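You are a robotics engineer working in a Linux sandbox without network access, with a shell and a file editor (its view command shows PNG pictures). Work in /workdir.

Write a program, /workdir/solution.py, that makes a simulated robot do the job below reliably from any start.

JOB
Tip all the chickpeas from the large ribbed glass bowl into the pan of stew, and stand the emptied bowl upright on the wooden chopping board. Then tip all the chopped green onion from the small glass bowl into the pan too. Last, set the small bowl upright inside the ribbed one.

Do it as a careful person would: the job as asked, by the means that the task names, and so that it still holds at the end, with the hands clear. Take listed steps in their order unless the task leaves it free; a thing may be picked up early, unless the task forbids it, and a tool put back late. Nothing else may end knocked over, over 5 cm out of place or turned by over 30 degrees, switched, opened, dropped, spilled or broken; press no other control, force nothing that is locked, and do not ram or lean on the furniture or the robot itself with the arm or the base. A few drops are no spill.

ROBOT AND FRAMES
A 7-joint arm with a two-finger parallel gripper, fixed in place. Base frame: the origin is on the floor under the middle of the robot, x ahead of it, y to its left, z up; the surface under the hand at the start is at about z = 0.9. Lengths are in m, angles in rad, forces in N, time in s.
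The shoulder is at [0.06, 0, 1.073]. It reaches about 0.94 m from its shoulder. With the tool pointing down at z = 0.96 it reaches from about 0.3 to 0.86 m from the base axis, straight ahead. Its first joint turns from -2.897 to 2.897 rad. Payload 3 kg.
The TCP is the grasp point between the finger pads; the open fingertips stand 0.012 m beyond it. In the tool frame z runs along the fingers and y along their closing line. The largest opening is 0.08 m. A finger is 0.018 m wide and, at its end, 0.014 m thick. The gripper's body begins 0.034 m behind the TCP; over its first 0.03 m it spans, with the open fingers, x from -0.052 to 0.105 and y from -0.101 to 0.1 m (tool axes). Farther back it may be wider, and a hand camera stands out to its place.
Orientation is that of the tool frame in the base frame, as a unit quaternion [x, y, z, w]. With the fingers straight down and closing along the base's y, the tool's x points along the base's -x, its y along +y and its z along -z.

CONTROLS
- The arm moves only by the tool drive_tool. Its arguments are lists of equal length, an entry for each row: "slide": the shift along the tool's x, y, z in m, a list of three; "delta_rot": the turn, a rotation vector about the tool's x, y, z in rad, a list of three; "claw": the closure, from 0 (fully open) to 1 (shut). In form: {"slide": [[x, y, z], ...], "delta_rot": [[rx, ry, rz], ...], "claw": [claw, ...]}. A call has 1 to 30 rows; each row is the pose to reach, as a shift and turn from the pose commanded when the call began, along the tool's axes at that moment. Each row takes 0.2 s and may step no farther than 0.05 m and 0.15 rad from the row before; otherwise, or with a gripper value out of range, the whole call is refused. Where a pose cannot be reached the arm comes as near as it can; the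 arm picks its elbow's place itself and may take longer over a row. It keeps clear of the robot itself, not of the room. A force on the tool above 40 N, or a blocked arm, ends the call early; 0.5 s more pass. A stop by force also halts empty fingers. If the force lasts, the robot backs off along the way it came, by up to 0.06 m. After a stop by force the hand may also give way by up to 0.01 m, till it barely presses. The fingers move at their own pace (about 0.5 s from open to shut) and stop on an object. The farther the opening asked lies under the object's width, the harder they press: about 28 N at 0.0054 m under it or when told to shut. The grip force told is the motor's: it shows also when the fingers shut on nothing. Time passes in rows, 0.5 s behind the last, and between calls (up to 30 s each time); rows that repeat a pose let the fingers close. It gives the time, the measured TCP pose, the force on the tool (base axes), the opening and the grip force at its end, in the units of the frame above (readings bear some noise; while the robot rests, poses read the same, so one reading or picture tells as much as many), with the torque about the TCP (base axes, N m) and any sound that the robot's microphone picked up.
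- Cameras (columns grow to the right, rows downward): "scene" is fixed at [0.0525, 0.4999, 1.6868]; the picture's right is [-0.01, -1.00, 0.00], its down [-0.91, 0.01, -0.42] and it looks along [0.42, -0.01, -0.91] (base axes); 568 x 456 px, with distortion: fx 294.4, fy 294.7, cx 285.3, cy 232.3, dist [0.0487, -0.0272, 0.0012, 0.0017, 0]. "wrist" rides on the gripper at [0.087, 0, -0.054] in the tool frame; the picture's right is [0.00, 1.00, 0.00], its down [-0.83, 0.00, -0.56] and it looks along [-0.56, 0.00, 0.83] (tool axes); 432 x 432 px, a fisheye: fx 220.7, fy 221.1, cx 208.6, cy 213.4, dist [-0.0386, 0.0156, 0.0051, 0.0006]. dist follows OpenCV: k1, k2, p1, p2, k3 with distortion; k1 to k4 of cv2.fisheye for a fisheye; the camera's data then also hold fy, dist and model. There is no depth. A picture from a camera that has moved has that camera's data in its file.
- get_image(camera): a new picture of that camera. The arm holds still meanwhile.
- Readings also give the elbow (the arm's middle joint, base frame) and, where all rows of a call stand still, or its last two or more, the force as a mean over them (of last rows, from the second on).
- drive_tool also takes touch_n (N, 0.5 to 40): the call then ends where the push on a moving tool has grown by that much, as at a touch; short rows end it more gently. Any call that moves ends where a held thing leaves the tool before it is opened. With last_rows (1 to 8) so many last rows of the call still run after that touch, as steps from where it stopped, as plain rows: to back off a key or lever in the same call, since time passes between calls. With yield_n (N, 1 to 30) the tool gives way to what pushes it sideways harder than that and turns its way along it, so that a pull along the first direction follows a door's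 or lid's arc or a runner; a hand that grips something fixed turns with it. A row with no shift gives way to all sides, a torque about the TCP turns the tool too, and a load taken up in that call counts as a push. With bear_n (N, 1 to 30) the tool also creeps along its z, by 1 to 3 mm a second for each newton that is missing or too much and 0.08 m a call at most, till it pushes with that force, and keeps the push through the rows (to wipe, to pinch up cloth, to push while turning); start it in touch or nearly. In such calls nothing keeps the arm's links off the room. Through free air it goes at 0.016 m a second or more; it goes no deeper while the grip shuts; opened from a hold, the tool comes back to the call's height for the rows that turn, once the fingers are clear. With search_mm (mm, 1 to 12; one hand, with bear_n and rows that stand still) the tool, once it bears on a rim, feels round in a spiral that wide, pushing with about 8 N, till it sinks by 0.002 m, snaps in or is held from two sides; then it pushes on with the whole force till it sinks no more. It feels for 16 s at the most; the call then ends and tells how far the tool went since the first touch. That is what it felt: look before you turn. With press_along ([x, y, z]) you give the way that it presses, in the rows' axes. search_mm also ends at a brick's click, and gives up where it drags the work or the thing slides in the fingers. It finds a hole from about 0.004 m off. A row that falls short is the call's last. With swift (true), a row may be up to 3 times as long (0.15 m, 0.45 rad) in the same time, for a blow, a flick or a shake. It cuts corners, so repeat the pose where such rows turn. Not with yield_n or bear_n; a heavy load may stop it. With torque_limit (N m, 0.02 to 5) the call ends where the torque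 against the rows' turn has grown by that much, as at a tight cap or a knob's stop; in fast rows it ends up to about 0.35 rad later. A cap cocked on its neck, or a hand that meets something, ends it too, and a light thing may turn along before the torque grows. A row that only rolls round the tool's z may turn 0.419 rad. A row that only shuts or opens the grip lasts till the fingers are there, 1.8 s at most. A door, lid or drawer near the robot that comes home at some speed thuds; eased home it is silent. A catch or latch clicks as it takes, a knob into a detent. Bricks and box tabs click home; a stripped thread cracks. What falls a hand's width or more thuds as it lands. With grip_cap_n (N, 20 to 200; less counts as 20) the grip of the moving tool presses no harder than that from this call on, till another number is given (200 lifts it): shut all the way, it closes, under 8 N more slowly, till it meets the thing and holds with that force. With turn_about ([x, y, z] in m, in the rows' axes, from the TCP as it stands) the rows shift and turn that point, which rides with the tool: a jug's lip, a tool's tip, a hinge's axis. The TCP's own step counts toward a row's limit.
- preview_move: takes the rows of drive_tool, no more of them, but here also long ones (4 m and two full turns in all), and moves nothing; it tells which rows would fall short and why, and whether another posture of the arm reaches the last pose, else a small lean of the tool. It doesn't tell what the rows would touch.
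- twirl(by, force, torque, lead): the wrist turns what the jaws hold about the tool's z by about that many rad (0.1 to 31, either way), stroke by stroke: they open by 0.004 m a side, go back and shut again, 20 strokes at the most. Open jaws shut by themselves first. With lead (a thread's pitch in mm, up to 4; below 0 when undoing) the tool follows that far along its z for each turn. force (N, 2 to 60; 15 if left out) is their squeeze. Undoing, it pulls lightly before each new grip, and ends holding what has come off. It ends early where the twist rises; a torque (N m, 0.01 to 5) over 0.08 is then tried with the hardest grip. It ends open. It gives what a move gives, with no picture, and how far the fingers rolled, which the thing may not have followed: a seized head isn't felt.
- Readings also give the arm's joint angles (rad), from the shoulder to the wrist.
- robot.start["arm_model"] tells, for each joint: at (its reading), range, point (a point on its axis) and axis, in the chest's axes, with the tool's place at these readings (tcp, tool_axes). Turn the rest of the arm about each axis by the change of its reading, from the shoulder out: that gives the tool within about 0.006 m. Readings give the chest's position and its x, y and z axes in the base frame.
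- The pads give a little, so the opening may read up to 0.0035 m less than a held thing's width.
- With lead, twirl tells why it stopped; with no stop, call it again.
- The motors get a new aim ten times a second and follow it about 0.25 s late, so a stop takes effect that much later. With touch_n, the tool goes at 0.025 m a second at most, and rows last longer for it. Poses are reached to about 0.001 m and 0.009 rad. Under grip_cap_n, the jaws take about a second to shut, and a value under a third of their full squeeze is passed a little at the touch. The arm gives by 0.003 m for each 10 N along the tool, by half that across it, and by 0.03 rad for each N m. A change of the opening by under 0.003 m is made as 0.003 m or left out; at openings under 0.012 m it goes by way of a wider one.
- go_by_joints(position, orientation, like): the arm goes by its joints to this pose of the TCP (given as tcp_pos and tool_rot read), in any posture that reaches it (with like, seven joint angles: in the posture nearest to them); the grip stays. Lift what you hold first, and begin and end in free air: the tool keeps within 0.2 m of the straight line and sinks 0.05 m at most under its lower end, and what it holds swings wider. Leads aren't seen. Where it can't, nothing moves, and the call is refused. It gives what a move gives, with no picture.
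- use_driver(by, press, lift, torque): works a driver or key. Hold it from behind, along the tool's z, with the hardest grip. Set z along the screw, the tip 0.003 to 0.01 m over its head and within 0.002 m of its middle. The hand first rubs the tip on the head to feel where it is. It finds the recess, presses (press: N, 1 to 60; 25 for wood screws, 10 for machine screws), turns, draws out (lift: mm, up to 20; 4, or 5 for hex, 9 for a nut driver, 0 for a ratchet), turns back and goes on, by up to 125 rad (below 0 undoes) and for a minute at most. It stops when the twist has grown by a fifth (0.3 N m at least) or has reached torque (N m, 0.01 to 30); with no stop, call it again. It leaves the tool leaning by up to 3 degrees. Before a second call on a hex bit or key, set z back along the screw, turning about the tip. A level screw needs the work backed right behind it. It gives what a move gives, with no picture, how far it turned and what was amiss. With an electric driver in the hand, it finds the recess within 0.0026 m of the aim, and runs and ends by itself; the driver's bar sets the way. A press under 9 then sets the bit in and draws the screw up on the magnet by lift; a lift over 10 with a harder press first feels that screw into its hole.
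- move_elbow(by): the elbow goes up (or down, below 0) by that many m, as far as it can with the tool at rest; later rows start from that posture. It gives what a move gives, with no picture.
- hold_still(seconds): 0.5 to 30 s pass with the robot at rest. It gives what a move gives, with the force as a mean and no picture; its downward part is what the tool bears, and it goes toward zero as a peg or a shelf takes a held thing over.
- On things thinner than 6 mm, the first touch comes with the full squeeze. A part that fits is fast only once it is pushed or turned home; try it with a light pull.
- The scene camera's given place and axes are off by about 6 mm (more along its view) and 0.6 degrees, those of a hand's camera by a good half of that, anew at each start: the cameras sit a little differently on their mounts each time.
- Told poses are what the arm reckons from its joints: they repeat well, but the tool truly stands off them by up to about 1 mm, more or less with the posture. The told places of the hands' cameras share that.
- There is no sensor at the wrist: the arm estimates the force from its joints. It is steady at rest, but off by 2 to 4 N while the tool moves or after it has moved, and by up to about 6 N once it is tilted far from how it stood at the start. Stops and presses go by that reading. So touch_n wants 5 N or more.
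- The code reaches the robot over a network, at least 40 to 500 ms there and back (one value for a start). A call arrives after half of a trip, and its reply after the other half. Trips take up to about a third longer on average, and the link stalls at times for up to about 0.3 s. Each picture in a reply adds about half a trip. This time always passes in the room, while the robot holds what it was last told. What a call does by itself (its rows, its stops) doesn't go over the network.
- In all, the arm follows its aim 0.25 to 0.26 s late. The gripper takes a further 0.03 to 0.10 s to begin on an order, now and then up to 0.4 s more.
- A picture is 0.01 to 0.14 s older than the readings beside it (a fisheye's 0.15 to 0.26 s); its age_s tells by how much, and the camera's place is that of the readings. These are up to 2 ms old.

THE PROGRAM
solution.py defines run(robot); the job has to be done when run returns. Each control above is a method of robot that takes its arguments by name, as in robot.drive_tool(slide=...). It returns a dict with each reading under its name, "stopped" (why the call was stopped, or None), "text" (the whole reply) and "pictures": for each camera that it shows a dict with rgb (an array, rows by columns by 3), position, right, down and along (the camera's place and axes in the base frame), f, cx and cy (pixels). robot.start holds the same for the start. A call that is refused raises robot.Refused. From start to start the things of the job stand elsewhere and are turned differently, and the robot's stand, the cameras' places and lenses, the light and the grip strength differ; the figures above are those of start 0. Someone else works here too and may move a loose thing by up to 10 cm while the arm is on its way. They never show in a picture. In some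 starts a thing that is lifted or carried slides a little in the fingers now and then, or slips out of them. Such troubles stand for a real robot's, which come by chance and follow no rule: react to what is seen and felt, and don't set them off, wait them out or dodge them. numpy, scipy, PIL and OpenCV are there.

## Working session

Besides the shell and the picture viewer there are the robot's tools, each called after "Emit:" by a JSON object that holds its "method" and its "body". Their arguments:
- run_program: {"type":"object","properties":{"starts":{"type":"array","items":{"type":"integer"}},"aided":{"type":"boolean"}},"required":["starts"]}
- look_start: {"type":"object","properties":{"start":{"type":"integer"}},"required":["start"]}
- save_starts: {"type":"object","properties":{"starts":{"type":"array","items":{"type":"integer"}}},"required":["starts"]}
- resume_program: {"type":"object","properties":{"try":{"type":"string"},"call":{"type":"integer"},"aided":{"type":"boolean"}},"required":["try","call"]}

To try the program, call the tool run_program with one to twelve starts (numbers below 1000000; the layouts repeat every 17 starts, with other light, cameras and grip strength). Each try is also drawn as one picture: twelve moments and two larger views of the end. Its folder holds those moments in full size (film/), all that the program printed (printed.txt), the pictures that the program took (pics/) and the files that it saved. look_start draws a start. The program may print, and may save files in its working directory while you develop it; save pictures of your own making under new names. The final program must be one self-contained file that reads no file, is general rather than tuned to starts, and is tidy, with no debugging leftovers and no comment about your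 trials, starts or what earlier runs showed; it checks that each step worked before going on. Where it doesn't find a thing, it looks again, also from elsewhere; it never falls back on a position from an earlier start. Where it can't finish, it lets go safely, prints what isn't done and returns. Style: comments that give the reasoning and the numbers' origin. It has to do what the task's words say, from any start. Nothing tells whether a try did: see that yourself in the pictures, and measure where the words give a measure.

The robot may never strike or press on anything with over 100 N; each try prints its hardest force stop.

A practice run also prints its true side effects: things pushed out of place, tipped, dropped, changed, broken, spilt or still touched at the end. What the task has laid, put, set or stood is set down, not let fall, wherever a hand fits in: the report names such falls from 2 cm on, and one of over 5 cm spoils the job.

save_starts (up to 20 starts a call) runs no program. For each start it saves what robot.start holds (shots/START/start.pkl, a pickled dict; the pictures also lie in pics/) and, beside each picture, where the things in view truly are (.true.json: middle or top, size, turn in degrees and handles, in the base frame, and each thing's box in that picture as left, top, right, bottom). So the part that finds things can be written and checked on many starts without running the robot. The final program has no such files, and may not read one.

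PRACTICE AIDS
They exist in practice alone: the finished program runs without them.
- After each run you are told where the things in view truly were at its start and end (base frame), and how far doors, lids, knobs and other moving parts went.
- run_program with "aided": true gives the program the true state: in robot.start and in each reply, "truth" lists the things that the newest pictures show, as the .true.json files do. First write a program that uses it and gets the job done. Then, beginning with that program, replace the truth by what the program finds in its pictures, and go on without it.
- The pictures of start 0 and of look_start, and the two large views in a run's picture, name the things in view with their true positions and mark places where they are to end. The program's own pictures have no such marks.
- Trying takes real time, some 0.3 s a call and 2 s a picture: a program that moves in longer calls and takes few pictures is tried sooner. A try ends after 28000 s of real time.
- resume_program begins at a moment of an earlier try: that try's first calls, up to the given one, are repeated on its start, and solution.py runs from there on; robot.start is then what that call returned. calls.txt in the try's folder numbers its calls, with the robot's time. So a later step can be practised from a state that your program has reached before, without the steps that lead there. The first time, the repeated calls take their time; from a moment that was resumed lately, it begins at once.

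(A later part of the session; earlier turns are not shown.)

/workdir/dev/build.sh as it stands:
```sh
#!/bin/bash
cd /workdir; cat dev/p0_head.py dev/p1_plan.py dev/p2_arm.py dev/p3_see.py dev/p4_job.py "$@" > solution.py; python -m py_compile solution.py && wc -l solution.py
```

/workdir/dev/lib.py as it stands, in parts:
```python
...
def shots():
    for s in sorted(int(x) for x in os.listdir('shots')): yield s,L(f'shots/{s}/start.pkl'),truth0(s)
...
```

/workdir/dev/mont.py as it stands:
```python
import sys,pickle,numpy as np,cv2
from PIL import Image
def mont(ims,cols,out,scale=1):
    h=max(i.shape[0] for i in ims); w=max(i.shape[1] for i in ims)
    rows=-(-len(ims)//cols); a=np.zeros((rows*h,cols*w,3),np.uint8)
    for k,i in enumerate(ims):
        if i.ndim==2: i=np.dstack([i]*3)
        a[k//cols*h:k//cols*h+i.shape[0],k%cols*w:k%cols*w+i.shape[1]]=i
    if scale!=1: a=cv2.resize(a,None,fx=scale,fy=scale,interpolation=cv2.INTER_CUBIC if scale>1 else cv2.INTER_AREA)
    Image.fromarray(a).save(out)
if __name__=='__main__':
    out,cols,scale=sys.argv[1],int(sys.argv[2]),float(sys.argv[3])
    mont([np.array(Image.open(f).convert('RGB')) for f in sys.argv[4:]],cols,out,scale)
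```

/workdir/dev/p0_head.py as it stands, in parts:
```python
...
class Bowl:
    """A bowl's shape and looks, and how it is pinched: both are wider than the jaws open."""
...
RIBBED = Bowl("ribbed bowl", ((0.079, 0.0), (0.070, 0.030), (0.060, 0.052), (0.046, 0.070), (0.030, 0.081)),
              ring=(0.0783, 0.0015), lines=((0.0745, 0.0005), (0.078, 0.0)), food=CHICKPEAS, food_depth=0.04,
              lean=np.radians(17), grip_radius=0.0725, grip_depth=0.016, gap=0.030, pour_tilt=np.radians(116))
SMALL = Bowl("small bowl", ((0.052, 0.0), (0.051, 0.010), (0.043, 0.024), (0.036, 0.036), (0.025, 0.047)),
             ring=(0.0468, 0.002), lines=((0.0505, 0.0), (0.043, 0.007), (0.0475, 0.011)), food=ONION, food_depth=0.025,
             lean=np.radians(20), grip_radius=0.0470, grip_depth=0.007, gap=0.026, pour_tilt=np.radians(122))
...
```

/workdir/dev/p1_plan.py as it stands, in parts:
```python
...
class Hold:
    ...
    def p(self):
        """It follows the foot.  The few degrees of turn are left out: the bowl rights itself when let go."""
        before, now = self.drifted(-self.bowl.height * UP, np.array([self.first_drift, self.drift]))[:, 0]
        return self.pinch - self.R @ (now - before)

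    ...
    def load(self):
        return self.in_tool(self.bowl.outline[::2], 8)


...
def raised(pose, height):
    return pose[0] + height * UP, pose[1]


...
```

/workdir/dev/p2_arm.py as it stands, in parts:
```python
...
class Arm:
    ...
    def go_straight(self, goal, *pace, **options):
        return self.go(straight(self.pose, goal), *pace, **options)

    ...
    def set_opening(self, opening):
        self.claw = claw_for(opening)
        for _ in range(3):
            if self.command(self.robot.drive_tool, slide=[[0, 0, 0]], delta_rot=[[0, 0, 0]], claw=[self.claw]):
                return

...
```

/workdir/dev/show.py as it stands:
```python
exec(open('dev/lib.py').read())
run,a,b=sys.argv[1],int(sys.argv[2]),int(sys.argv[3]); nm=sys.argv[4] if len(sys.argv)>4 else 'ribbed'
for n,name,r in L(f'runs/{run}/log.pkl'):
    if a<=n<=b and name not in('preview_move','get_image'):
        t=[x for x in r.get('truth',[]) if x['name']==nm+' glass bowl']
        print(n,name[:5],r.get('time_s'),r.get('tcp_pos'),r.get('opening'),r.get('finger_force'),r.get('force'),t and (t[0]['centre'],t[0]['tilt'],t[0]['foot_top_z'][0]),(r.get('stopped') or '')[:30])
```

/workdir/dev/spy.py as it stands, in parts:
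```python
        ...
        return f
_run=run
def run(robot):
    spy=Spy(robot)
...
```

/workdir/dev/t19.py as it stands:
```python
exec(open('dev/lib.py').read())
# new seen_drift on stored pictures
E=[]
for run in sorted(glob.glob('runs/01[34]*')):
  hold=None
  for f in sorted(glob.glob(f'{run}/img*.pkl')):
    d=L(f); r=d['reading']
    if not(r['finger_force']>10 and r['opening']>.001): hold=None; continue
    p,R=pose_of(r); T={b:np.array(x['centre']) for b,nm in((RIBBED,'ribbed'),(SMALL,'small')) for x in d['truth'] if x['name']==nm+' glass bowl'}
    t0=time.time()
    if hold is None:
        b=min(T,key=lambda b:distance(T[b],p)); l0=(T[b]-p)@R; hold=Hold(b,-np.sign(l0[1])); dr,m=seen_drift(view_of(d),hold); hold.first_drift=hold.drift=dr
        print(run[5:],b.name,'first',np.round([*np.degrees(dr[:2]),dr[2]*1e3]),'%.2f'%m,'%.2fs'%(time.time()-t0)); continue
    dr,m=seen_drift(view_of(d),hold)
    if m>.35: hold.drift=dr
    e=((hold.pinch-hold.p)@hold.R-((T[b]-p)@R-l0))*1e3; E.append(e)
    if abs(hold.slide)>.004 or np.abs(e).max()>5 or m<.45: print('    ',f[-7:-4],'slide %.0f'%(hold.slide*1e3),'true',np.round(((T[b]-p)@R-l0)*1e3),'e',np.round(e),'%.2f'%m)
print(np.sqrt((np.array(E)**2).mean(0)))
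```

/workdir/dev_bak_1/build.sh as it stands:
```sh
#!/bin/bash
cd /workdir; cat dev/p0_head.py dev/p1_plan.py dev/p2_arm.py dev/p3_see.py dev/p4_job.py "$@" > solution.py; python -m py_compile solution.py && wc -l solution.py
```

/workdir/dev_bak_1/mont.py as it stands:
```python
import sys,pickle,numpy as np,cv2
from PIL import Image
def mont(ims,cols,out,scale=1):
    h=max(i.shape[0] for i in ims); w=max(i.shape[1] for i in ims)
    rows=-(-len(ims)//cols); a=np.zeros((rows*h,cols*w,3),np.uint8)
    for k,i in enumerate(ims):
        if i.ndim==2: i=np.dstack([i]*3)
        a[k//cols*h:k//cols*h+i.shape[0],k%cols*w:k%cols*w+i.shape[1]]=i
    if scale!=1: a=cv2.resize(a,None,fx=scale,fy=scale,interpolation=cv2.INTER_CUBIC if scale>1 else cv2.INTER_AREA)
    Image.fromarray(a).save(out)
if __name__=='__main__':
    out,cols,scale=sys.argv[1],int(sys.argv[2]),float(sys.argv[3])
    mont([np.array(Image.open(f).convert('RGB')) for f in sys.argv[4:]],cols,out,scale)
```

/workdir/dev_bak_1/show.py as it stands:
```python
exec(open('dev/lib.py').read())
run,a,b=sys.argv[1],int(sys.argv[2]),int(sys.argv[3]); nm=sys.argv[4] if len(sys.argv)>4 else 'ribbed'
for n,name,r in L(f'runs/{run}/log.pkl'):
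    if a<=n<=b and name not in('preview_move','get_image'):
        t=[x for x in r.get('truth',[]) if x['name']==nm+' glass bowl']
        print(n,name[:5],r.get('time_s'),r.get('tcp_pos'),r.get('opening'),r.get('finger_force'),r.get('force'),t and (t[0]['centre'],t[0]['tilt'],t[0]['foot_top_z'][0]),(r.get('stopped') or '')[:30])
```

```bash
cd /workdir; sed -i 's/before, now = self.drifted(-self.bowl.height \* UP, np.array/before, now = self.drifted(-self.bowl.height * UP[None], np.array/' dev/p1_plan.py; python dev/t19.py | grep -v first
```

```text
     083 slide -5 true [ 1. -2.  1.] e [-2.  4. -5.] 0.73
     087 slide -6 true [ 1. -2.  2.] e [-1.  5. -6.] 0.43
     085 slide 7 true [0. 0. 7.] e [-0. -0. -0.] 0.67
     090 slide 21 true [ 1.  2. 19.] e [-1. -1.  2.] 0.63
     084 slide 5 true [0. 0. 0.] e [-0. -3.  3.] 0.74
     088 slide 5 true [1. 0. 0.] e [-1. -2.  4.] 0.73
     069 slide 0 true [ 0.  1. -0.] e [-0.  0.  1.] 0.44
     089 slide -3 true [ 0.  1. -1.] e [ 2.  1. -1.] 0.36
     088 slide 1 true [0. 0. 0.] e [-0. -0.  1.] 0.44
     080 slide 5 true [-0.  0.  1.] e [ 0. -1.  4.] 0.65
     026 slide 5 true [-1.  5.  7.] e [4. 1. 1.] 0.63
     190 slide 6 true [ 0. -0.  1.] e [-0. -2.  3.] 0.60
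     195 slide 6 true [-0. -1.  1.] e [ 0. -3.  3.] 0.59
     199 slide 5 true [ 0. -0.  1.] e [-0. -2.  3.] 0.36
     069 slide 17 true [ 0.  2. 17.] e [-0. -1.  1.] 0.68
     075 slide 19 true [ 0. -0. 15.] e [-0. -1.  3.] 0.52
     125 slide 0 true [0. 0. 0.] e [ 2. -0. -0.] 0.32
     075 slide 5 true [-2.  0.  1.] e [ 2. -1.  4.] 0.55
     089 slide 1 true [1. 1. 1.] e [-1.  0. -0.] 0.44
     047 slide 5 true [ 3. -1.  7.] e [ 3.  1. -2.] 0.73
     064 slide 7 true [ 3. -2. 10.] e [ 6.  1. -3.] 0.75
     067 slide 4 true [ 2. -2. 10.] e [ 4. -1. -5.] 0.78
     073 slide 6 true [ 1. -2. 11.] e [ 8. -1. -4.] 0.71
     077 slide 7 true [ 1. -1. 11.] e [ 8. -0. -4.] 0.69
     084 slide 3 true [ 0. -2. 11.] e [ 3. -1. -7.] 0.68
     087 slide 4 true [-0. -1. 11.] e [ 3.  0. -6.] 0.69
     094 slide 5 true [-1. -1. 12.] e [ 4. -2. -5.] 0.71
     031 slide 5 true [ 0. -2.  1.] e [-0.  3.  3.] 0.60
     040 slide 5 true [ 1. -1.  0.] e [-1.  3.  4.] 0.60
     047 slide 5 true [ 1. -2.  1.] e [-1.  3.  3.] 0.60
     098 slide 0 true [1. 0. 1.] e [-1. -1. -0.] 0.29
[1.98 1.53 2.08]
```

```bash
cd /workdir; cat > /tmp/a.py <<'EOF'
exec(open('dev/lib.py').read())
for s,d,W in shots():
    if s>=17: print(s,d['tcp_pos'],np.round(d['pictures']['scene']['position'],4), np.round(W['ribbed bowl'],2),np.round(W['small bowl'],2),np.round(W['pan'],2))
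EOF
python /tmp/a.py
```

```text
17 [0.3998, 0.3495, 1.271] [0.05 0.65 1.53] [0.49 0.12 1.  ] [0.69 0.37 0.97] [0.31 0.67 0.98]
18 [0.3486, 0.3565, 1.335] [ 0.05 -0.5   1.69] [ 0.81 -0.12  1.  ] [ 0.49 -0.1   0.97] [0.59 0.46 0.98]
19 [0.5502, -0.0198, 1.3238] [ 0.05 -0.65  1.69] [ 0.79 -0.26  1.  ] [ 0.48 -0.21  0.97] [0.59 0.36 0.98]
20 [0.5021, 0.2037, 1.3502] [0.05 0.65 1.69] [0.28 0.57 1.  ] [0.08 0.82 0.97] [0.68 0.53 0.98]
21 [0.5284, -0.0867, 1.2778] [ 0.4  -0.5   1.53] [0.5 0.1 1. ] [0.53 0.42 0.97] [ 0.76 -0.21  0.98]
22 [0.4911, 0.2329, 1.2617] [ 0.05 -0.5   1.69] [ 0.83 -0.24  1.  ] [ 0.52 -0.2   0.97] [0.59 0.46 0.98]
23 [-0.1007, 0.4843, 1.237] [0.4  0.5  1.53] [0.32 0.46 1.  ] [0.12 0.71 0.97] [0.72 0.42 0.98]
24 [0.4148, 0.3572, 1.2846] [ 0.22 -0.5   1.69] [0.5  0.15 1.  ] [0.53 0.47 0.97] [ 0.76 -0.16  0.98]
25 [0.4985, 0.2055, 1.3346] [0.22 0.65 1.69] [0.25 0.53 1.  ] [0.05 0.78 0.97] [0.65 0.49 0.98]
26 [0.2567, 0.327, 1.2636] [0.4  0.65 1.53] [0.35 0.5  1.  ] [0.15 0.74 0.97] [0.75 0.46 0.98]
27 [0.501, 0.1574, 1.3399] [0.05 0.65 1.69] [0.32 0.53 1.  ] [0.12 0.78 0.97] [0.72 0.49 0.98]
28 [0.3801, 0.2502, 1.3169] [0.05 0.65 1.69] [0.28 0.5  1.  ] [0.08 0.74 0.97] [0.68 0.46 0.98]
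29 [0.4279, 0.1451, 1.2995] [0.4  0.65 1.69] [0.35 0.5  1.  ] [0.15 0.74 0.97] [0.75 0.46 0.98]
30 [0.1561, 0.4398, 1.3356] [0.4  0.65 1.69] [0.32 0.53 1.  ] [0.12 0.78 0.97] [0.72 0.49 0.98]
31 [-0.0478, 0.5408, 1.3131] [0.4  0.65 1.69] [0.28 0.5  1.  ] [0.08 0.74 0.97] [0.68 0.46 0.98]
32 [0.0257, 0.4183, 1.3257] [0.22 0.65 1.69] [0.32 0.53 1.  ] [0.12 0.78 0.97] [0.72 0.49 0.98]
33 [0.4197, 0.369, 1.313] [0.05 0.65 1.53] [0.28 0.5  1.  ] [0.08 0.74 0.97] [0.68 0.46 0.98]
34 [0.3485, 0.2427, 1.2626] [0.05 0.5  1.53] [0.49 0.12 1.  ] [0.69 0.37 0.97] [0.3  0.68 0.98]
35 [0.4411, -0.2368, 1.2751] [0.22 0.5  1.53] [ 0.81 -0.12  1.  ] [ 0.49 -0.1   0.97] [0.59 0.46 0.98]
36 [0.5169, -0.0723, 1.2996] [ 0.05 -0.5   1.69] [ 0.79 -0.26  1.  ] [ 0.48 -0.21  0.97] [0.59 0.36 0.98]
```

```bash
cd /workdir; cat > dev/fault.py <<'EOF'

import dataclasses as _dc
_FAULTS={(0.3998,0.3495):'measure8',(0.5021,0.2037):'pan',(-0.1007,0.4843):'nestmoved',(0.2567,0.327):'left',(0.501,0.1574):'drop',
 (0.3801,0.2502):'broken',(0.4279,0.1451):'blind',(0.1561,0.4398):'measure2',(0.3485,0.2427):'left2',(0.4411,-0.2368):'pan',(0.5169,-0.0723):'nestmoved',
 (-0.0478,0.5408):'blind2',(0.0257,0.4183):'drop2',(0.4197,0.369):'pan2'}
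_run2=run
def run(robot):
    f=_FAULTS.get(tuple(robot.start['tcp_pos'][:2])); print('FAULT',f); G=globals(); once=set()
    def first(k):
        r=k not in once; once.add(k); return r
    def wrap(name,post=None,pre=None):
        old=getattr(Cook,name)
        def new(self,*a,**k):
            if pre: pre(self,*a)
            r=old(self,*a,**k)
            return post(self,r,*a) if post else r
        setattr(Cook,name,new)
    if f in('measure8','measure2','blind','blind2'):
        off={'measure8':[.06,-.05,0],'measure2':[-.012,.012,0],'blind':[.012,.012,0],'blind2':[-.04,.03,0]}[f]
        def post(self,r,bowl):
            if first(bowl):
                self.places[bowl]=r+off; once.add('blind'); return r+off
            once.discard('blind'); return r
        wrap('measure',post)
        if 'blind' in f:
            so=seen_offset; G['seen_offset']=lambda *a:(0,1) if 'blind' in once else so(*a)
    if f in('pan','pan2'):
        def post(self,r,bowl):
            if first(bowl): self.pan=self.pan+([-.07,.05,0] if bowl is RIBBED else [.02,-.09,0]) if f=='pan' else self.pan+([.0,.04,0] if bowl is RIBBED else [-.025,0,0])
        wrap('take',post)
    if f=='nestmoved':
        def pre(self):
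            if first(1): self.places[RIBBED]=self.places[RIBBED]+[-.06,.07,0]
        wrap('nest',pre=pre)
    if f in('left','left2'):
        T={RIBBED:RIBBED.pour_tilt,SMALL:SMALL.pour_tilt}; U={'left':(76,84),'left2':(82,92)}[f]
        wrap('pour',pre=lambda self,bowl:object.__setattr__(bowl,'pour_tilt',np.radians(U[bowl is SMALL]) if first(bowl.name) else T0[bowl.name]))
        T0={b.name:t for b,t in T.items()}; Bowl.__hash__=lambda s:hash(s.name)
    if f in('drop','drop2'):
        def pre(self,path,*a):
            if self.hold and first(self.hold.bowl):
                self.arm.go_straight(raised(self.arm.pose,.015 if f=='drop' else .035),.005); self.arm.set_opening(.02); self.arm.go_straight(raised(self.arm.pose,.04),.01); self.arm.set_opening(0)
        wrap('move',pre=pre)
    if f=='broken':
        class B:
            n=0
            def __getattr__(s,k): return getattr(robot,k)
            def drive_tool(s,**k):
                s.n+=1
                if s.n%7==3:
                    m=len(k['claw'])//2
                    if m: robot.drive_tool(**{a:(v[:m] if isinstance(v,list) else v) for a,v in k.items()})
                    print('  BROKEN',s.n,m); raise robot.Refused('broken')
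                return robot.drive_tool(**k)
        return _run2(B())
    _run2(robot)
EOF
python - <<'EOF'
s=open('/workdir/dev/spy.py').read()
s=s.replace("_run=run\n","""_sd=seen_drift
def seen_drift(view,hold):
    d,m=_sd(view,hold)
    if not hold.drift.any() and (abs(d[2])>.006 or m<.45): print('  # first drift',hold.bowl.name,np.round([*np.degrees(d[:2]),d[2]*1e3]),'%.2f'%m)
    return d,m
_run=run
""")
open('/workdir/dev/spy.py','w').write(s)
EOF
dev/build.sh dev/spy.py dev/fault.py
```

```text
1224 solution.py
```

Emit:
{"method": "run_program", "body": {"starts": [17,20,23,26,27,28,29,30], "aided": true}}

```text
start 17: the program ran to its end; ended at 296 s after 145 calls; force stops 0; side effects: none; picture: runs/015_start17/film.png
truly, at the start (base frame, m): ribbed glass bowl middle [0.494, 0.118, 0.963], turned -112.0 degrees; saute pan middle [0.378, 0.724, 0.966], turned 34.0 degrees; bamboo chopping board middle [0.68, 0.265, 0.911], turned -122.0 degrees; small glass bowl middle [0.692, 0.367, 0.946], turned -122.0 degrees; chickpea bowl top [0.494, 0.118, 0.928], turned -112.0 degrees
truly, at the end (base frame, m): ribbed glass bowl middle [0.498, 0.121, 0.963], turned -110.0 degrees; saute pan middle [0.378, 0.724, 0.966], turned 33.0 degrees; bamboo chopping board middle [0.68, 0.265, 0.911], turned -122.0 degrees; small glass bowl middle [0.5, 0.124, 0.952], turned 70.0 degrees; chickpea bowl top [0.498, 0.121, 0.928], turned -110.0 degrees
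FAULT measure8
Trying again: the ribbed bowl has been moved.
Trying again: the small bowl has been moved.

start 20: the program ran to its end; ended at 335 s after 163 calls; force stops 0; side effects: spilled 9 ml or g; something was spilt; picture: runs/015_start20/film.png
truly, at the start (base frame, m): ribbed glass bowl middle [0.281, 0.567, 0.963], turned -35.0 degrees; saute pan middle [0.612, 0.478, 0.966], turned -146.0 degrees; bamboo chopping board middle [0.179, 0.78, 0.911], turned -45.0 degrees; small glass bowl middle [0.082, 0.815, 0.946], turned -45.0 degrees; chickpea bowl top [0.281, 0.567, 0.928], turned -35.0 degrees; pepper mill head middle [0.711, 0.114, 1.177], turned to -0.0 degrees (shut 0.0, open 360.0); balsamic vinegar bottle stopper middle [0.863, 0.261, 1.193], turned -45.0 degrees; olive oil bottle stopper middle [0.876, 0.17, 1.193], turned -45.0 degrees; pepper mill middle [0.711, 0.114, 1.025], turned -45.0 degrees; lid middle [0.714, 0.231, 0.986], turned -165.0 degrees; plus key middle [0.498, 0.184, 0.904], slid to -0.0 (shut 0.0, open 0.002); minus key middle [0.467, 0.215, 0.904], slid to -0.0 (shut 0.0, open 0.002)
truly, at the end (base frame, m): ribbed glass bowl middle [0.283, 0.569, 0.963], turned -95.0 degrees; saute pan middle [0.612, 0.478, 0.966], turned -147.0 degrees; bamboo chopping board middle [0.179, 0.78, 0.911], turned -45.0 degrees; small glass bowl middle [0.287, 0.57, 0.952], turned -43.0 degrees; chickpea bowl top [0.283, 0.569, 0.928], turned -95.0 degrees
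truly, parts that move: pepper mill head turns from 0 (shut) to 360 (open) degrees: -0 at the start, -0 to -0 on the way, -0 at the end; plus key slides from 0 (shut) to 2 (open) mm: -0 at the start, -0 to -0 on the way, -0 at the end; minus key slides from 0 (shut) to 2 (open) mm: -0 at the start, -0 to -0 on the way, -0 at the end; hob power key slides from 0 (shut) to 2 (open) mm: -0 at the start, -0 to -0 on the way, -0 at the end; rear zone key slides from 0 (shut) to 2 (open) mm: -0 at the start, -0 to -0 on the way, -0 at the end; front zone key slides from 0 (shut) to 2 (open) mm: -0 at the start, -0 to -0 on the way, -0 at the end
FAULT pan
  # 27 49.4 SLID ribbed [ 0. -2.  7.] tilt 2 z 1.083 open 0.0051
Trying again: the pan has been moved.
  # 100 199.1 SLID small  [-0. -1. 10.] tilt 0 z 1.063 open 0.0035
Trying again: the small bowl slides in the fingers.

start 23: the program ran to its end; ended at 185 s after 100 calls; force stops 0; side effects: none; picture: runs/015_start23/film.png
truly, at the start (base frame, m): ribbed glass bowl middle [0.317, 0.461, 0.963], turned -35.0 degrees; saute pan middle [0.647, 0.372, 0.966], turned -146.0 degrees; bamboo chopping board middle [0.214, 0.675, 0.911], turned -45.0 degrees; small glass bowl middle [0.117, 0.709, 0.946], turned -45.0 degrees; chickpea bowl top [0.317, 0.461, 0.928], turned -35.0 degrees; phone middle [-0.007, 0.499, 0.905], turned -43.0 degrees
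truly, at the end (base frame, m): ribbed glass bowl middle [0.321, 0.461, 0.963], turned 142.0 degrees; saute pan middle [0.647, 0.372, 0.966], turned -146.0 degrees; bamboo chopping board middle [0.214, 0.675, 0.911], turned -45.0 degrees; small glass bowl middle [0.322, 0.461, 0.952], turned -89.0 degrees; chickpea bowl top [0.321, 0.461, 0.928], turned 142.0 degrees
truly, parts that move: pepper mill head turns from 0 (shut) to 360 (open) degrees: -0 at the start, -0 to -0 on the way, -0 at the end; hob power key slides from 0 (shut) to 2 (open) mm: -0 at the start, -0 to -0 on the way, -0 at the end; rear zone key slides from 0 (shut) to 2 (open) mm: -0 at the start, -0 to -0 on the way, -0 at the end; front zone key slides from 0 (shut) to 2 (open) mm: -0 at the start, -0 to -0 on the way, -0 at the end; minus key slides from 0 (shut) to 2 (open) mm: -0 at the start, -0 to -0 on the way, -0 at the end; plus key slides from 0 (shut) to 2 (open) mm: -0 at the start, -0 to -0 on the way, -0 at the end
FAULT nestmoved
  # 1 1.2 out of reach row 2 (row 2: the arm would meet the robot's body; short by 0.004 m and 0.0 rad) [1.063, -0.202, 0.733, 1.737, 0.134, 1.557, 1.784]

start 26: the program ran to its end; ended at 418 s after 243 calls; force stops 0; side effects: none; picture: runs/015_start26/film.png
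truly, at the start (base frame, m): ribbed glass bowl middle [0.352, 0.496, 0.963], turned -35.0 degrees; saute pan middle [0.682, 0.407, 0.966], turned -146.0 degrees; bamboo chopping board middle [0.25, 0.71, 0.911], turned -45.0 degrees; small glass bowl middle [0.153, 0.744, 0.946], turned -45.0 degrees; chickpea bowl top [0.352, 0.496, 0.928], turned -35.0 degrees; hob power key middle [0.402, 0.28, 0.904], slid to -0.0 (shut 0.0, open 0.002); rear zone key middle [0.434, 0.247, 0.904], slid to -0.0 (shut 0.0, open 0.002); front zone key middle [0.467, 0.215, 0.904], slid to -0.0 (shut 0.0, open 0.002); slotted wooden spatula middle [0.481, 0.473, 0.929], turned 48.0 degrees
truly, at the end (base frame, m): ribbed glass bowl middle [0.349, 0.5, 0.963], turned -30.0 degrees; saute pan middle [0.682, 0.407, 0.966], turned -147.0 degrees; bamboo chopping board middle [0.25, 0.71, 0.911], turned -45.0 degrees; small glass bowl middle [0.11, 0.759, 0.946], turned -44.0 degrees; chickpea bowl top [0.349, 0.5, 0.928], turned -30.0 degrees
truly, parts that move: hob power key slides from 0 (shut) to 2 (open) mm: -0 at the start, -0 to -0 on the way, -0 at the end; rear zone key slides from 0 (shut) to 2 (open) mm: -0 at the start, -0 to -0 on the way, -0 at the end; front zone key slides from 0 (shut) to 2 (open) mm: -0 at the start, -0 to -0 on the way, -0 at the end; pepper mill head turns from 0 (shut) to 360 (open) degrees: -0 at the start, -0 to -0 on the way, -0 at the end; minus key slides from 0 (shut) to 2 (open) mm: -0 at the start, -0 to -0 on the way, -0 at the end; plus key slides from 0 (shut) to 2 (open) mm: -0 at the start, -0 to -0 on the way, -0 at the end
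FAULT left
  # 28 44.1 SLID ribbed [-1.  2.  6.] tilt 3 z 1.085 open 0.0041
Trying again: food is left in the ribbed bowl.
  # 116 218.1 SLID small  [-1. -1.  7.] tilt 1 z 1.064 open 0.0034
  # 123 235.6 SLID small  [ 2. -1.  7.] tilt 3 z 1.061 open 0.0032
Trying again: food is left in the small bowl.
Trying again: the small bowl slides in the fingers.
Trying again: there is no safe way to take and tip the small bowl.
Trying again: there is no safe way to take and tip the small bowl.
Trying again: there is no safe way to take and tip the small bowl.
Trying again: there is no safe way to take and tip the small bowl.
Trying again: there is no safe way to take and tip the small bowl.
Not done, as there is no safe way to take and tip the small bowl: tipping the onion into the pan and setting its bowl in the ribbed one.

start 27: the program ran to its end; ended at 263 s after 151 calls; force stops 0; side effects: none; picture: runs/015_start27/film.png
truly, at the start (base frame, m): ribbed glass bowl middle [0.317, 0.532, 0.963], turned -35.0 degrees; saute pan middle [0.647, 0.442, 0.966], turned -146.0 degrees; bamboo chopping board middle [0.214, 0.745, 0.911], turned -45.0 degrees; small glass bowl middle [0.117, 0.779, 0.946], turned -45.0 degrees; chickpea bowl top [0.317, 0.532, 0.928], turned -35.0 degrees; pepper mill head middle [0.746, 0.078, 1.177], turned to -0.0 degrees (shut 0.0, open 360.0); pepper mill middle [0.746, 0.078, 1.025], turned -45.0 degrees; lid middle [0.75, 0.195, 0.986], turned -165.0 degrees; balsamic vinegar bottle stopper middle [0.899, 0.226, 1.193], turned -45.0 degrees; minus key middle [0.502, 0.18, 0.904], slid to -0.0 (shut 0.0, open 0.002); plus key middle [0.533, 0.148, 0.904], slid to -0.0 (shut 0.0, open 0.002); olive oil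 bottle stopper middle [0.911, 0.135, 1.193], turned -45.0 degrees
truly, at the end (base frame, m): ribbed glass bowl middle [0.317, 0.532, 0.963], turned -17.0 degrees; saute pan middle [0.647, 0.442, 0.966], turned -147.0 degrees; bamboo chopping board middle [0.214, 0.745, 0.911], turned -45.0 degrees; small glass bowl middle [0.32, 0.532, 0.952], turned -3.0 degrees; chickpea bowl top [0.317, 0.532, 0.928], turned -17.0 degrees
truly, parts that move: pepper mill head turns from 0 (shut) to 360 (open) degrees: -0 at the start, -0 to -0 on the way, -0 at the end; minus key slides from 0 (shut) to 2 (open) mm: -0 at the start, -0 to -0 on the way, -0 at the end; plus key slides from 0 (shut) to 2 (open) mm: -0 at the start, -0 to -0 on the way, -0 at the end; hob power key slides from 0 (shut) to 2 (open) mm: -0 at the start, -0 to -0 on the way, -0 at the end; rear zone key slides from 0 (shut) to 2 (open) mm: -0 at the start, -0 to -0 on the way, -0 at the end; front zone key slides from 0 (shut) to 2 (open) mm: -0 at the start, -0 to -0 on the way, -0 at the end
FAULT drop
Trying again: the ribbed bowl slipped out of the fingers.
Trying again: the small bowl slipped out of the fingers.

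start 28: the program ran to its end; ended at 284 s after 163 calls; force stops 0; side effects: none; picture: runs/015_start28/film.png
truly, at the start (base frame, m): ribbed glass bowl middle [0.281, 0.496, 0.963], turned -35.0 degrees; saute pan middle [0.612, 0.407, 0.966], turned -146.0 degrees; bamboo chopping board middle [0.179, 0.71, 0.911], turned -45.0 degrees; small glass bowl middle [0.082, 0.744, 0.946], turned -45.0 degrees; chickpea bowl top [0.281, 0.496, 0.928], turned -35.0 degrees; rear zone key middle [0.363, 0.247, 0.904], slid to -0.0 (shut 0.0, open 0.002); pepper mill head middle [0.711, 0.043, 1.177], turned to -0.0 degrees (shut 0.0, open 360.0); front zone key middle [0.396, 0.215, 0.904], slid to -0.0 (shut 0.0, open 0.002); hob power key middle [0.331, 0.28, 0.904], slid to -0.0 (shut 0.0, open 0.002); minus key middle [0.467, 0.144, 0.904], slid to -0.0 (shut 0.0, open 0.002)
truly, at the end (base frame, m): ribbed glass bowl middle [0.283, 0.499, 0.963], turned -50.0 degrees; saute pan middle [0.612, 0.407, 0.966], turned -147.0 degrees; bamboo chopping board middle [0.179, 0.71, 0.911], turned -45.0 degrees; small glass bowl middle [0.283, 0.5, 0.952], turned -90.0 degrees; chickpea bowl top [0.283, 0.499, 0.928], turned -50.0 degrees
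truly, parts that move: rear zone key slides from 0 (shut) to 2 (open) mm: -0 at the start, -0 to -0 on the way, -0 at the end; pepper mill head turns from 0 (shut) to 360 (open) degrees: -0 at the start, -0 to -0 on the way, -0 at the end; front zone key slides from 0 (shut) to 2 (open) mm: -0 at the start, -0 to -0 on the way, -0 at the end; hob power key slides from 0 (shut) to 2 (open) mm: -0 at the start, -0 to -0 on the way, -0 at the end; minus key slides from 0 (shut) to 2 (open) mm: -0 at the start, -0 to -0 on the way, -0 at the end; plus key slides from 0 (shut) to 2 (open) mm: -0 at the start, -0 to -0 on the way, -0 at the end
FAULT broken
  BROKEN 3 11
Trying again: the arm did not arrive (out of reach).
  BROKEN 10 0
  BROKEN 17 10
Trying again: the arm did not arrive (out of reach).
  BROKEN 24 9
Trying again: the arm did not arrive (out of reach).
  BROKEN 31 6
Trying again: the arm did not arrive (out of reach).
  BROKEN 38 0
  BROKEN 45 5
Trying again: the small bowl could not be tipped all the way.
  BROKEN 52 10
Trying again: the arm did not arrive (out of reach).
  BROKEN 59 6
Trying again: the arm did not arrive (out of reach).
  # 164 281.4 out of reach row 8 (row 8: the arm is stretched; short by 0.029 m and 0.0 rad) [1.187, 0.606, 0.005, 0.52, -0.07, 2.4, -0.157]

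start 29: the program ran to its end; ended at 254 s after 138 calls; force stops 0; side effects: none; picture: runs/015_start29/film.png
truly, at the start (base frame, m): ribbed glass bowl middle [0.352, 0.496, 0.963], turned -35.0 degrees; saute pan middle [0.682, 0.407, 0.966], turned -146.0 degrees; bamboo chopping board middle [0.25, 0.71, 0.911], turned -45.0 degrees; small glass bowl middle [0.153, 0.744, 0.946], turned -45.0 degrees; chickpea bowl top [0.352, 0.496, 0.928], turned -35.0 degrees; pepper mill head middle [0.781, 0.043, 1.177], turned to -0.0 degrees (shut 0.0, open 360.0); front zone key middle [0.467, 0.215, 0.904], slid to -0.0 (shut 0.0, open 0.002); rear zone key middle [0.434, 0.247, 0.904], slid to -0.0 (shut 0.0, open 0.002); minus key middle [0.537, 0.144, 0.904], slid to -0.0 (shut 0.0, open 0.002); hob power key middle [0.402, 0.28, 0.904], slid to -0.0 (shut 0.0, open 0.002); plus key middle [0.569, 0.113, 0.904], slid to -0.0 (shut 0.0, open 0.002)
truly, at the end (base frame, m): ribbed glass bowl middle [0.346, 0.496, 0.963], turned 28.0 degrees; saute pan middle [0.682, 0.407, 0.966], turned -147.0 degrees; bamboo chopping board middle [0.25, 0.71, 0.911], turned -45.0 degrees; small glass bowl middle [0.348, 0.495, 0.952], turned 13.0 degrees; chickpea bowl top [0.346, 0.496, 0.928], turned 28.0 degrees
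truly, parts that move: pepper mill head turns from 0 (shut) to 360 (open) degrees: -0 at the start, -0 to -0 on the way, -0 at the end; front zone key slides from 0 (shut) to 2 (open) mm: -0 at the start, -0 to -0 on the way, -0 at the end; rear zone key slides from 0 (shut) to 2 (open) mm: -0 at the start, -0 to -0 on the way, -0 at the end; minus key slides from 0 (shut) to 2 (open) mm: -0 at the start, -0 to -0 on the way, -0 at the end; hob power key slides from 0 (shut) to 2 (open) mm: -0 at the start, -0 to -0 on the way, -0 at the end; plus key slides from 0 (shut) to 2 (open) mm: -0 at the start, -0 to -0 on the way, -0 at the end
FAULT blind
Trying again: something is in the fingers' way at the ribbed bowl.
Trying again: something is in the fingers' way at the small bowl.

start 30: the program ran to its end; ended at 258 s after 135 calls; force stops 0; side effects: none; picture: runs/015_start30/film.png
truly, at the start (base frame, m): ribbed glass bowl middle [0.317, 0.532, 0.963], turned -35.0 degrees; saute pan middle [0.647, 0.442, 0.966], turned -146.0 degrees; bamboo chopping board middle [0.214, 0.745, 0.911], turned -45.0 degrees; small glass bowl middle [0.117, 0.779, 0.946], turned -45.0 degrees; chickpea bowl top [0.317, 0.532, 0.928], turned -35.0 degrees
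truly, at the end (base frame, m): ribbed glass bowl middle [0.315, 0.527, 0.963], turned 10.0 degrees; saute pan middle [0.647, 0.442, 0.966], turned -147.0 degrees; bamboo chopping board middle [0.214, 0.745, 0.911], turned -45.0 degrees; small glass bowl middle [0.316, 0.525, 0.952], turned 1.0 degrees; chickpea bowl top [0.315, 0.527, 0.928], turned 10.0 degrees
truly, parts that move: pepper mill head turns from 0 (shut) to 360 (open) degrees: -0 at the start, -0 to -0 on the way, -0 at the end; hob power key slides from 0 (shut) to 2 (open) mm: -0 at the start, -0 to -0 on the way, -0 at the end; rear zone key slides from 0 (shut) to 2 (open) mm: -0 at the start, -0 to -0 on the way, -0 at the end; front zone key slides from 0 (shut) to 2 (open) mm: -0 at the start, -0 to -0 on the way, -0 at the end; minus key slides from 0 (shut) to 2 (open) mm: -0 at the start, -0 to -0 on the way, -0 at the end; plus key slides from 0 (shut) to 2 (open) mm: -0 at the start, -0 to -0 on the way, -0 at the end
FAULT measure2
Trying again: the ribbed bowl has been moved.
Trying again: the small bowl has been moved.
```

```bash
cd /workdir; python dev/show.py 015_start26 120 243 small | cut -c1-170 | head -70; python - <<'EOF'
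import pickle
for n,name,r in pickle.load(open('/workdir/runs/015_start26/log.pkl','rb')):
    if n>150 and name=='preview_move': print(n,r['text'][:100])
EOF
```

```text
120 drive 223.5 [0.7755, 0.3497, 1.0706] 0.0034 24.3 [0.6, 0.5, -0.7] ([0.796, 0.383, 1.032], 31, 0.979) 
121 drive 230.0 [0.7483, 0.3946, 1.0886] 0.0034 25.4 [2.2, -1.2, 0.5] ([0.789, 0.394, 1.05], 84, 0.984) 
122 hold_ 231.7 [0.7484, 0.3945, 1.0884] 0.0032 24.8 [2.0, -1.0, 0.5] ([0.789, 0.393, 1.049], 83, 0.983) 
123 drive 235.6 [0.7753, 0.3474, 1.091] 0.0032 25.3 [-3.3, 2.0, -3.4] ([0.786, 0.398, 1.061], 3, 1.034) 
124 hold_ 236.7 [0.7751, 0.3479, 1.0912] 0.0032 24.9 [-2.8, 1.1, -2.1] ([0.786, 0.399, 1.061], 3, 1.034) 
127 drive 242.1 [0.3706, 0.4648, 1.1278] 0.0032 24.7 [-1.5, 0.6, -2.8] ([0.346, 0.501, 1.086], 15, 1.046) 
128 hold_ 243.3 [0.3706, 0.4649, 1.1273] 0.0032 25.5 [-1.5, 0.5, -2.6] ([0.346, 0.501, 1.086], 15, 1.046) 
130 hold_ 245.2 [0.3706, 0.4649, 1.1273] 0.0032 24.8 [-1.5, 0.6, -2.6] ([0.346, 0.501, 1.086], 15, 1.046) 
133 drive 250.0 [0.1623, 0.7491, 1.1051] 0.0032 24.9 [0.0, 0.3, -2.8] ([0.111, 0.761, 1.075], 2, 1.048) 
134 drive 255.9 [0.16, 0.7476, 0.9883] 0.0032 24.5 [0.6, 0.3, -3.8] ([0.109, 0.759, 0.958], 3, 0.931) 
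135 drive 259.1 [0.1615, 0.7481, 0.9761] 0.0031 24.8 [0.8, 0.5, -3.1] ([0.11, 0.76, 0.947], 2, 0.92) stopped in row 13: the force o
136 drive 260.2 [0.1616, 0.7482, 0.9763] 0.0262 0.0 [0.8, 0.5, -1.9] ([0.11, 0.759, 0.946], 0, 0.922) 
137 drive 262.1 [0.2001, 0.7377, 1.0888] 0.0262 0.2 [-0.5, 0.3, -2.7] ([0.11, 0.759, 0.946], 0, 0.922) 
138 drive 263.4 [0.2006, 0.7373, 1.0999] 0.0262 0.1 [0.4, -0.8, -1.6] ([0.11, 0.759, 0.946], 0, 0.922) 
139 drive 264.5 [0.2006, 0.7373, 1.0998] 0.0797 0.1 [0.4, -0.7, -1.8] ([0.11, 0.759, 0.946], 0, 0.922) 
140 drive 268.1 [0.1625, 0.5399, 1.3602] 0.0797 0.0 [1.4, 0.4, -2.2] ([0.11, 0.759, 0.946], 0, 0.922) 
141 go_by 270.0 [0.4124, 0.2272, 1.3603] 0.0797 0.1 [-0.4, 0.9, -0.7] ([0.11, 0.759, 0.946], 0, 0.922) 
142 hold_ 271.2 [0.4127, 0.2281, 1.36] 0.0797 0.1 [-0.1, 1.3, -0.6] ([0.11, 0.759, 0.946], 0, 0.922) 
144 go_by 273.6 [0.1801, 0.4025, 1.36] 0.0797 0.0 [0.6, 0.4, 0.1] ([0.11, 0.759, 0.946], 0, 0.922) 
145 hold_ 274.8 [0.1802, 0.4025, 1.36] 0.0797 0.1 [0.3, -0.6, -0.2] ([0.11, 0.759, 0.946], 0, 0.922) 
148 drive 280.3 [0.1692, 0.7439, 1.0857] 0.0797 0.0 [1.1, 0.4, -1.4] ([0.11, 0.759, 0.946], 0, 0.922) 
149 hold_ 281.5 [0.1694, 0.7437, 1.0857] 0.0797 0.0 [0.9, 0.5, -1.6] ([0.11, 0.759, 0.946], 0, 0.922) 
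152 drive 283.5 [0.1681, 0.7433, 1.0866] 0.0797 0.0 [1.1, 0.5, -2.6] ([0.11, 0.759, 0.946], 0, 0.922) 
153 hold_ 284.7 [0.1681, 0.7433, 1.0866] 0.0797 0.0 [1.1, 0.6, -2.5] ([0.11, 0.759, 0.946], 0, 0.922) 
155 drive 287.1 [0.1683, 0.743, 1.0993] 0.0797 0.0 [0.3, 2.2, -2.9] ([0.11, 0.759, 0.946], 0, 0.922) 
156 drive 287.9 [0.1682, 0.7431, 1.0993] 0.0797 0.1 [0.4, 2.2, -3.0] ([0.11, 0.759, 0.946], 0, 0.922) 
157 drive 291.5 [0.1375, 0.5431, 1.3598] 0.0797 0.0 [-1.5, 1.1, -2.4] ([0.11, 0.759, 0.946], 0, 0.922) 
158 go_by 294.6 [0.4124, 0.2281, 1.3603] 0.0797 0.0 [-0.6, -0.1, -0.3] ([0.11, 0.759, 0.946], 0, 0.922) 
159 hold_ 295.8 [0.4125, 0.2283, 1.3597] 0.0797 0.0 [-0.1, 0.2, -0.1] ([0.11, 0.759, 0.946], 0, 0.922) 
161 go_by 298.2 [0.1803, 0.4031, 1.3596] 0.0797 0.0 [-1.1, -0.7, 0.4] ([0.11, 0.759, 0.946], 0, 0.922) 
162 hold_ 299.4 [0.1805, 0.4026, 1.3597] 0.0797 0.1 [-1.3, -0.5, 0.1] ([0.11, 0.759, 0.946], 0, 0.922) 
165 drive 304.9 [0.1682, 0.7436, 1.0874] 0.0797 0.0 [0.2, 0.1, -0.2] ([0.11, 0.759, 0.946], 0, 0.922) 
166 hold_ 306.1 [0.1685, 0.7435, 1.0878] 0.0797 0.1 [0.1, 0.1, -0.2] ([0.11, 0.759, 0.946], 0, 0.922) 
169 drive 308.1 [0.1688, 0.7439, 1.0861] 0.0797 0.1 [-0.2, -0.1, -0.4] ([0.11, 0.759, 0.946], 0, 0.922) 
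170 hold_ 309.3 [0.1687, 0.7438, 1.086] 0.0797 0.0 [-0.2, -0.2, -0.4] ([0.11, 0.759, 0.946], 0, 0.922) 
172 drive 311.7 [0.1685, 0.7434, 1.1003] 0.0797 0.1 [-0.2, -0.2, -1.2] ([0.11, 0.759, 0.946], 0, 0.922) 
173 drive 312.6 [0.1685, 0.7435, 1.1002] 0.0797 0.0 [-0.2, -0.1, -1.4] ([0.11, 0.759, 0.946], 0, 0.922) 
174 drive 316.2 [0.1393, 0.5442, 1.3601] 0.0797 0.1 [1.3, 1.0, -0.8] ([0.11, 0.759, 0.946], 0, 0.922) 
175 go_by 319.3 [0.4124, 0.2285, 1.3597] 0.0797 0.0 [-0.5, 0.3, -0.6] ([0.11, 0.759, 0.946], 0, 0.922) 
176 hold_ 320.5 [0.4124, 0.2284, 1.3598] 0.0797 0.0 [-0.5, 0.3, -0.6] ([0.11, 0.759, 0.946], 0, 0.922) 
178 go_by 323.1 [0.1813, 0.4024, 1.3598] 0.0797 0.0 [2.2, 0.5, -0.8] ([0.11, 0.759, 0.946], 0, 0.922) 
179 hold_ 324.3 [0.1816, 0.4023, 1.3598] 0.0797 0.2 [2.0, 0.4, -0.8] ([0.11, 0.759, 0.946], 0, 0.922) 
182 drive 329.9 [0.1686, 0.7434, 1.0879] 0.0797 0.1 [-0.4, 0.0, -2.0] ([0.11, 0.759, 0.946], 0, 0.922) 
183 hold_ 331.1 [0.1683, 0.7434, 1.0875] 0.0797 0.1 [-0.4, 0.0, -1.8] ([0.11, 0.759, 0.946], 0, 0.922) 
186 drive 333.2 [0.1679, 0.7423, 1.0864] 0.0797 0.2 [0.2, 0.7, -1.5] ([0.11, 0.759, 0.946], 0, 0.922) 
187 hold_ 334.4 [0.1679, 0.7423, 1.0863] 0.0797 0.0 [0.2, 0.7, -1.4] ([0.11, 0.759, 0.946], 0, 0.922) 
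189 drive 336.7 [0.1678, 0.7425, 1.0993] 0.0797 0.1 [-0.8, 0.6, -2.3] ([0.11, 0.759, 0.946], 0, 0.922) 
190 drive 337.6 [0.1678, 0.7425, 1.0993] 0.0797 0.0 [-0.9, 0.5, -2.3] ([0.11, 0.759, 0.946], 0, 0.922) 
191 drive 341.2 [0.1398, 0.5448, 1.361] 0.0797 0.1 [-0.7, 1.0, -2.3] ([0.11, 0.759, 0.946], 0, 0.922) 
192 go_by 344.3 [0.4128, 0.2277, 1.3606] 0.0797 0.1 [1.2, -0.2, -0.2] ([0.11, 0.759, 0.946], 0, 0.922) 
193 hold_ 345.5 [0.4126, 0.2282, 1.3605] 0.0797 0.1 [1.1, -0.2, -0.1] ([0.11, 0.759, 0.946], 0, 0.922) 
195 go_by 347.9 [0.181, 0.4021, 1.3604] 0.0797 0.1 [0.2, 0.0, -0.5] ([0.11, 0.759, 0.946], 0, 0.922) 
196 hold_ 349.1 [0.1818, 0.4022, 1.36] 0.0797 0.1 [0.4, -0.3, -0.7] ([0.11, 0.759, 0.946], 0, 0.922) 
199 drive 354.7 [0.1669, 0.7419, 1.0858] 0.0797 0.0 [-0.8, 0.1, -0.8] ([0.11, 0.759, 0.946], 0, 0.922) 
200 hold_ 355.9 [0.1671, 0.7417, 1.0857] 0.0797 0.0 [-0.9, 0.2, -1.1] ([0.11, 0.759, 0.946], 0, 0.922) 
203 drive 357.9 [0.1684, 0.7422, 1.0869] 0.0797 0.0 [-0.7, 0.2, -2.2] ([0.11, 0.759, 0.946], 0, 0.922) 
204 hold_ 359.1 [0.1683, 0.7422, 1.0867] 0.0797 0.0 [-0.7, 0.1, -2.2] ([0.11, 0.759, 0.946], 0, 0.922) 
206 drive 361.4 [0.1681, 0.7424, 1.0998] 0.0797 0.0 [0.0, 0.0, -2.1] ([0.11, 0.759, 0.946], 0, 0.922) 
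207 drive 362.3 [0.1681, 0.7424, 1.0995] 0.0797 0.1 [0.0, 0.1, -2.1] ([0.11, 0.759, 0.946], 0, 0.922) 
208 drive 365.9 [0.1368, 0.5449, 1.3599] 0.0797 0.1 [0.0, -0.7, -2.9] ([0.11, 0.759, 0.946], 0, 0.922) 
209 go_by 369.0 [0.4127, 0.2285, 1.3599] 0.0797 0.0 [0.2, -0.6, -0.5] ([0.11, 0.759, 0.946], 0, 0.922) 
210 hold_ 370.2 [0.4129, 0.2285, 1.3599] 0.0797 0.0 [0.3, -0.3, -0.6] ([0.11, 0.759, 0.946], 0, 0.922) 
212 go_by 372.6 [0.1819, 0.4022, 1.3602] 0.0797 0.0 [0.5, 0.8, -0.2] ([0.11, 0.759, 0.946], 0, 0.922) 
213 hold_ 373.8 [0.182, 0.4021, 1.3603] 0.0797 0.1 [0.3, 0.0, 0.6] ([0.11, 0.759, 0.946], 0, 0.922) 
216 drive 379.4 [0.1685, 0.7417, 1.085] 0.0797 0.1 [-0.4, -0.5, -1.8] ([0.11, 0.759, 0.946], 0, 0.922) 
217 hold_ 380.6 [0.1688, 0.7419, 1.0852] 0.0797 0.0 [0.1, -0.5, -2.2] ([0.11, 0.759, 0.946], 0, 0.922) 
220 drive 382.6 [0.1682, 0.743, 1.0865] 0.0797 0.0 [0.4, -0.2, -2.1] ([0.11, 0.759, 0.946], 0, 0.922) 
221 hold_ 383.8 [0.1683, 0.7429, 1.0864] 0.0797 0.0 [0.3, -0.4, -2.0] ([0.11, 0.759, 0.946], 0, 0.922) 
223 drive 386.1 [0.1682, 0.7431, 1.0996] 0.0797 0.1 [0.7, 0.5, -1.6] ([0.11, 0.759, 0.946], 0, 0.922) 
224 drive 387.0 [0.1681, 0.7431, 1.0996] 0.0797 0.1 [0.8, 0.5, -1.7] ([0.11, 0.759, 0.946], 0, 0.922) 
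151 every row is in reach
164 every row is in reach
168 every row is in reach
181 every row is in reach
185 every row is in reach
198 every row is in reach
202 every row is in reach
215 every row is in reach
219 every row is in reach
232 every row is in reach
236 every row is in reach
```

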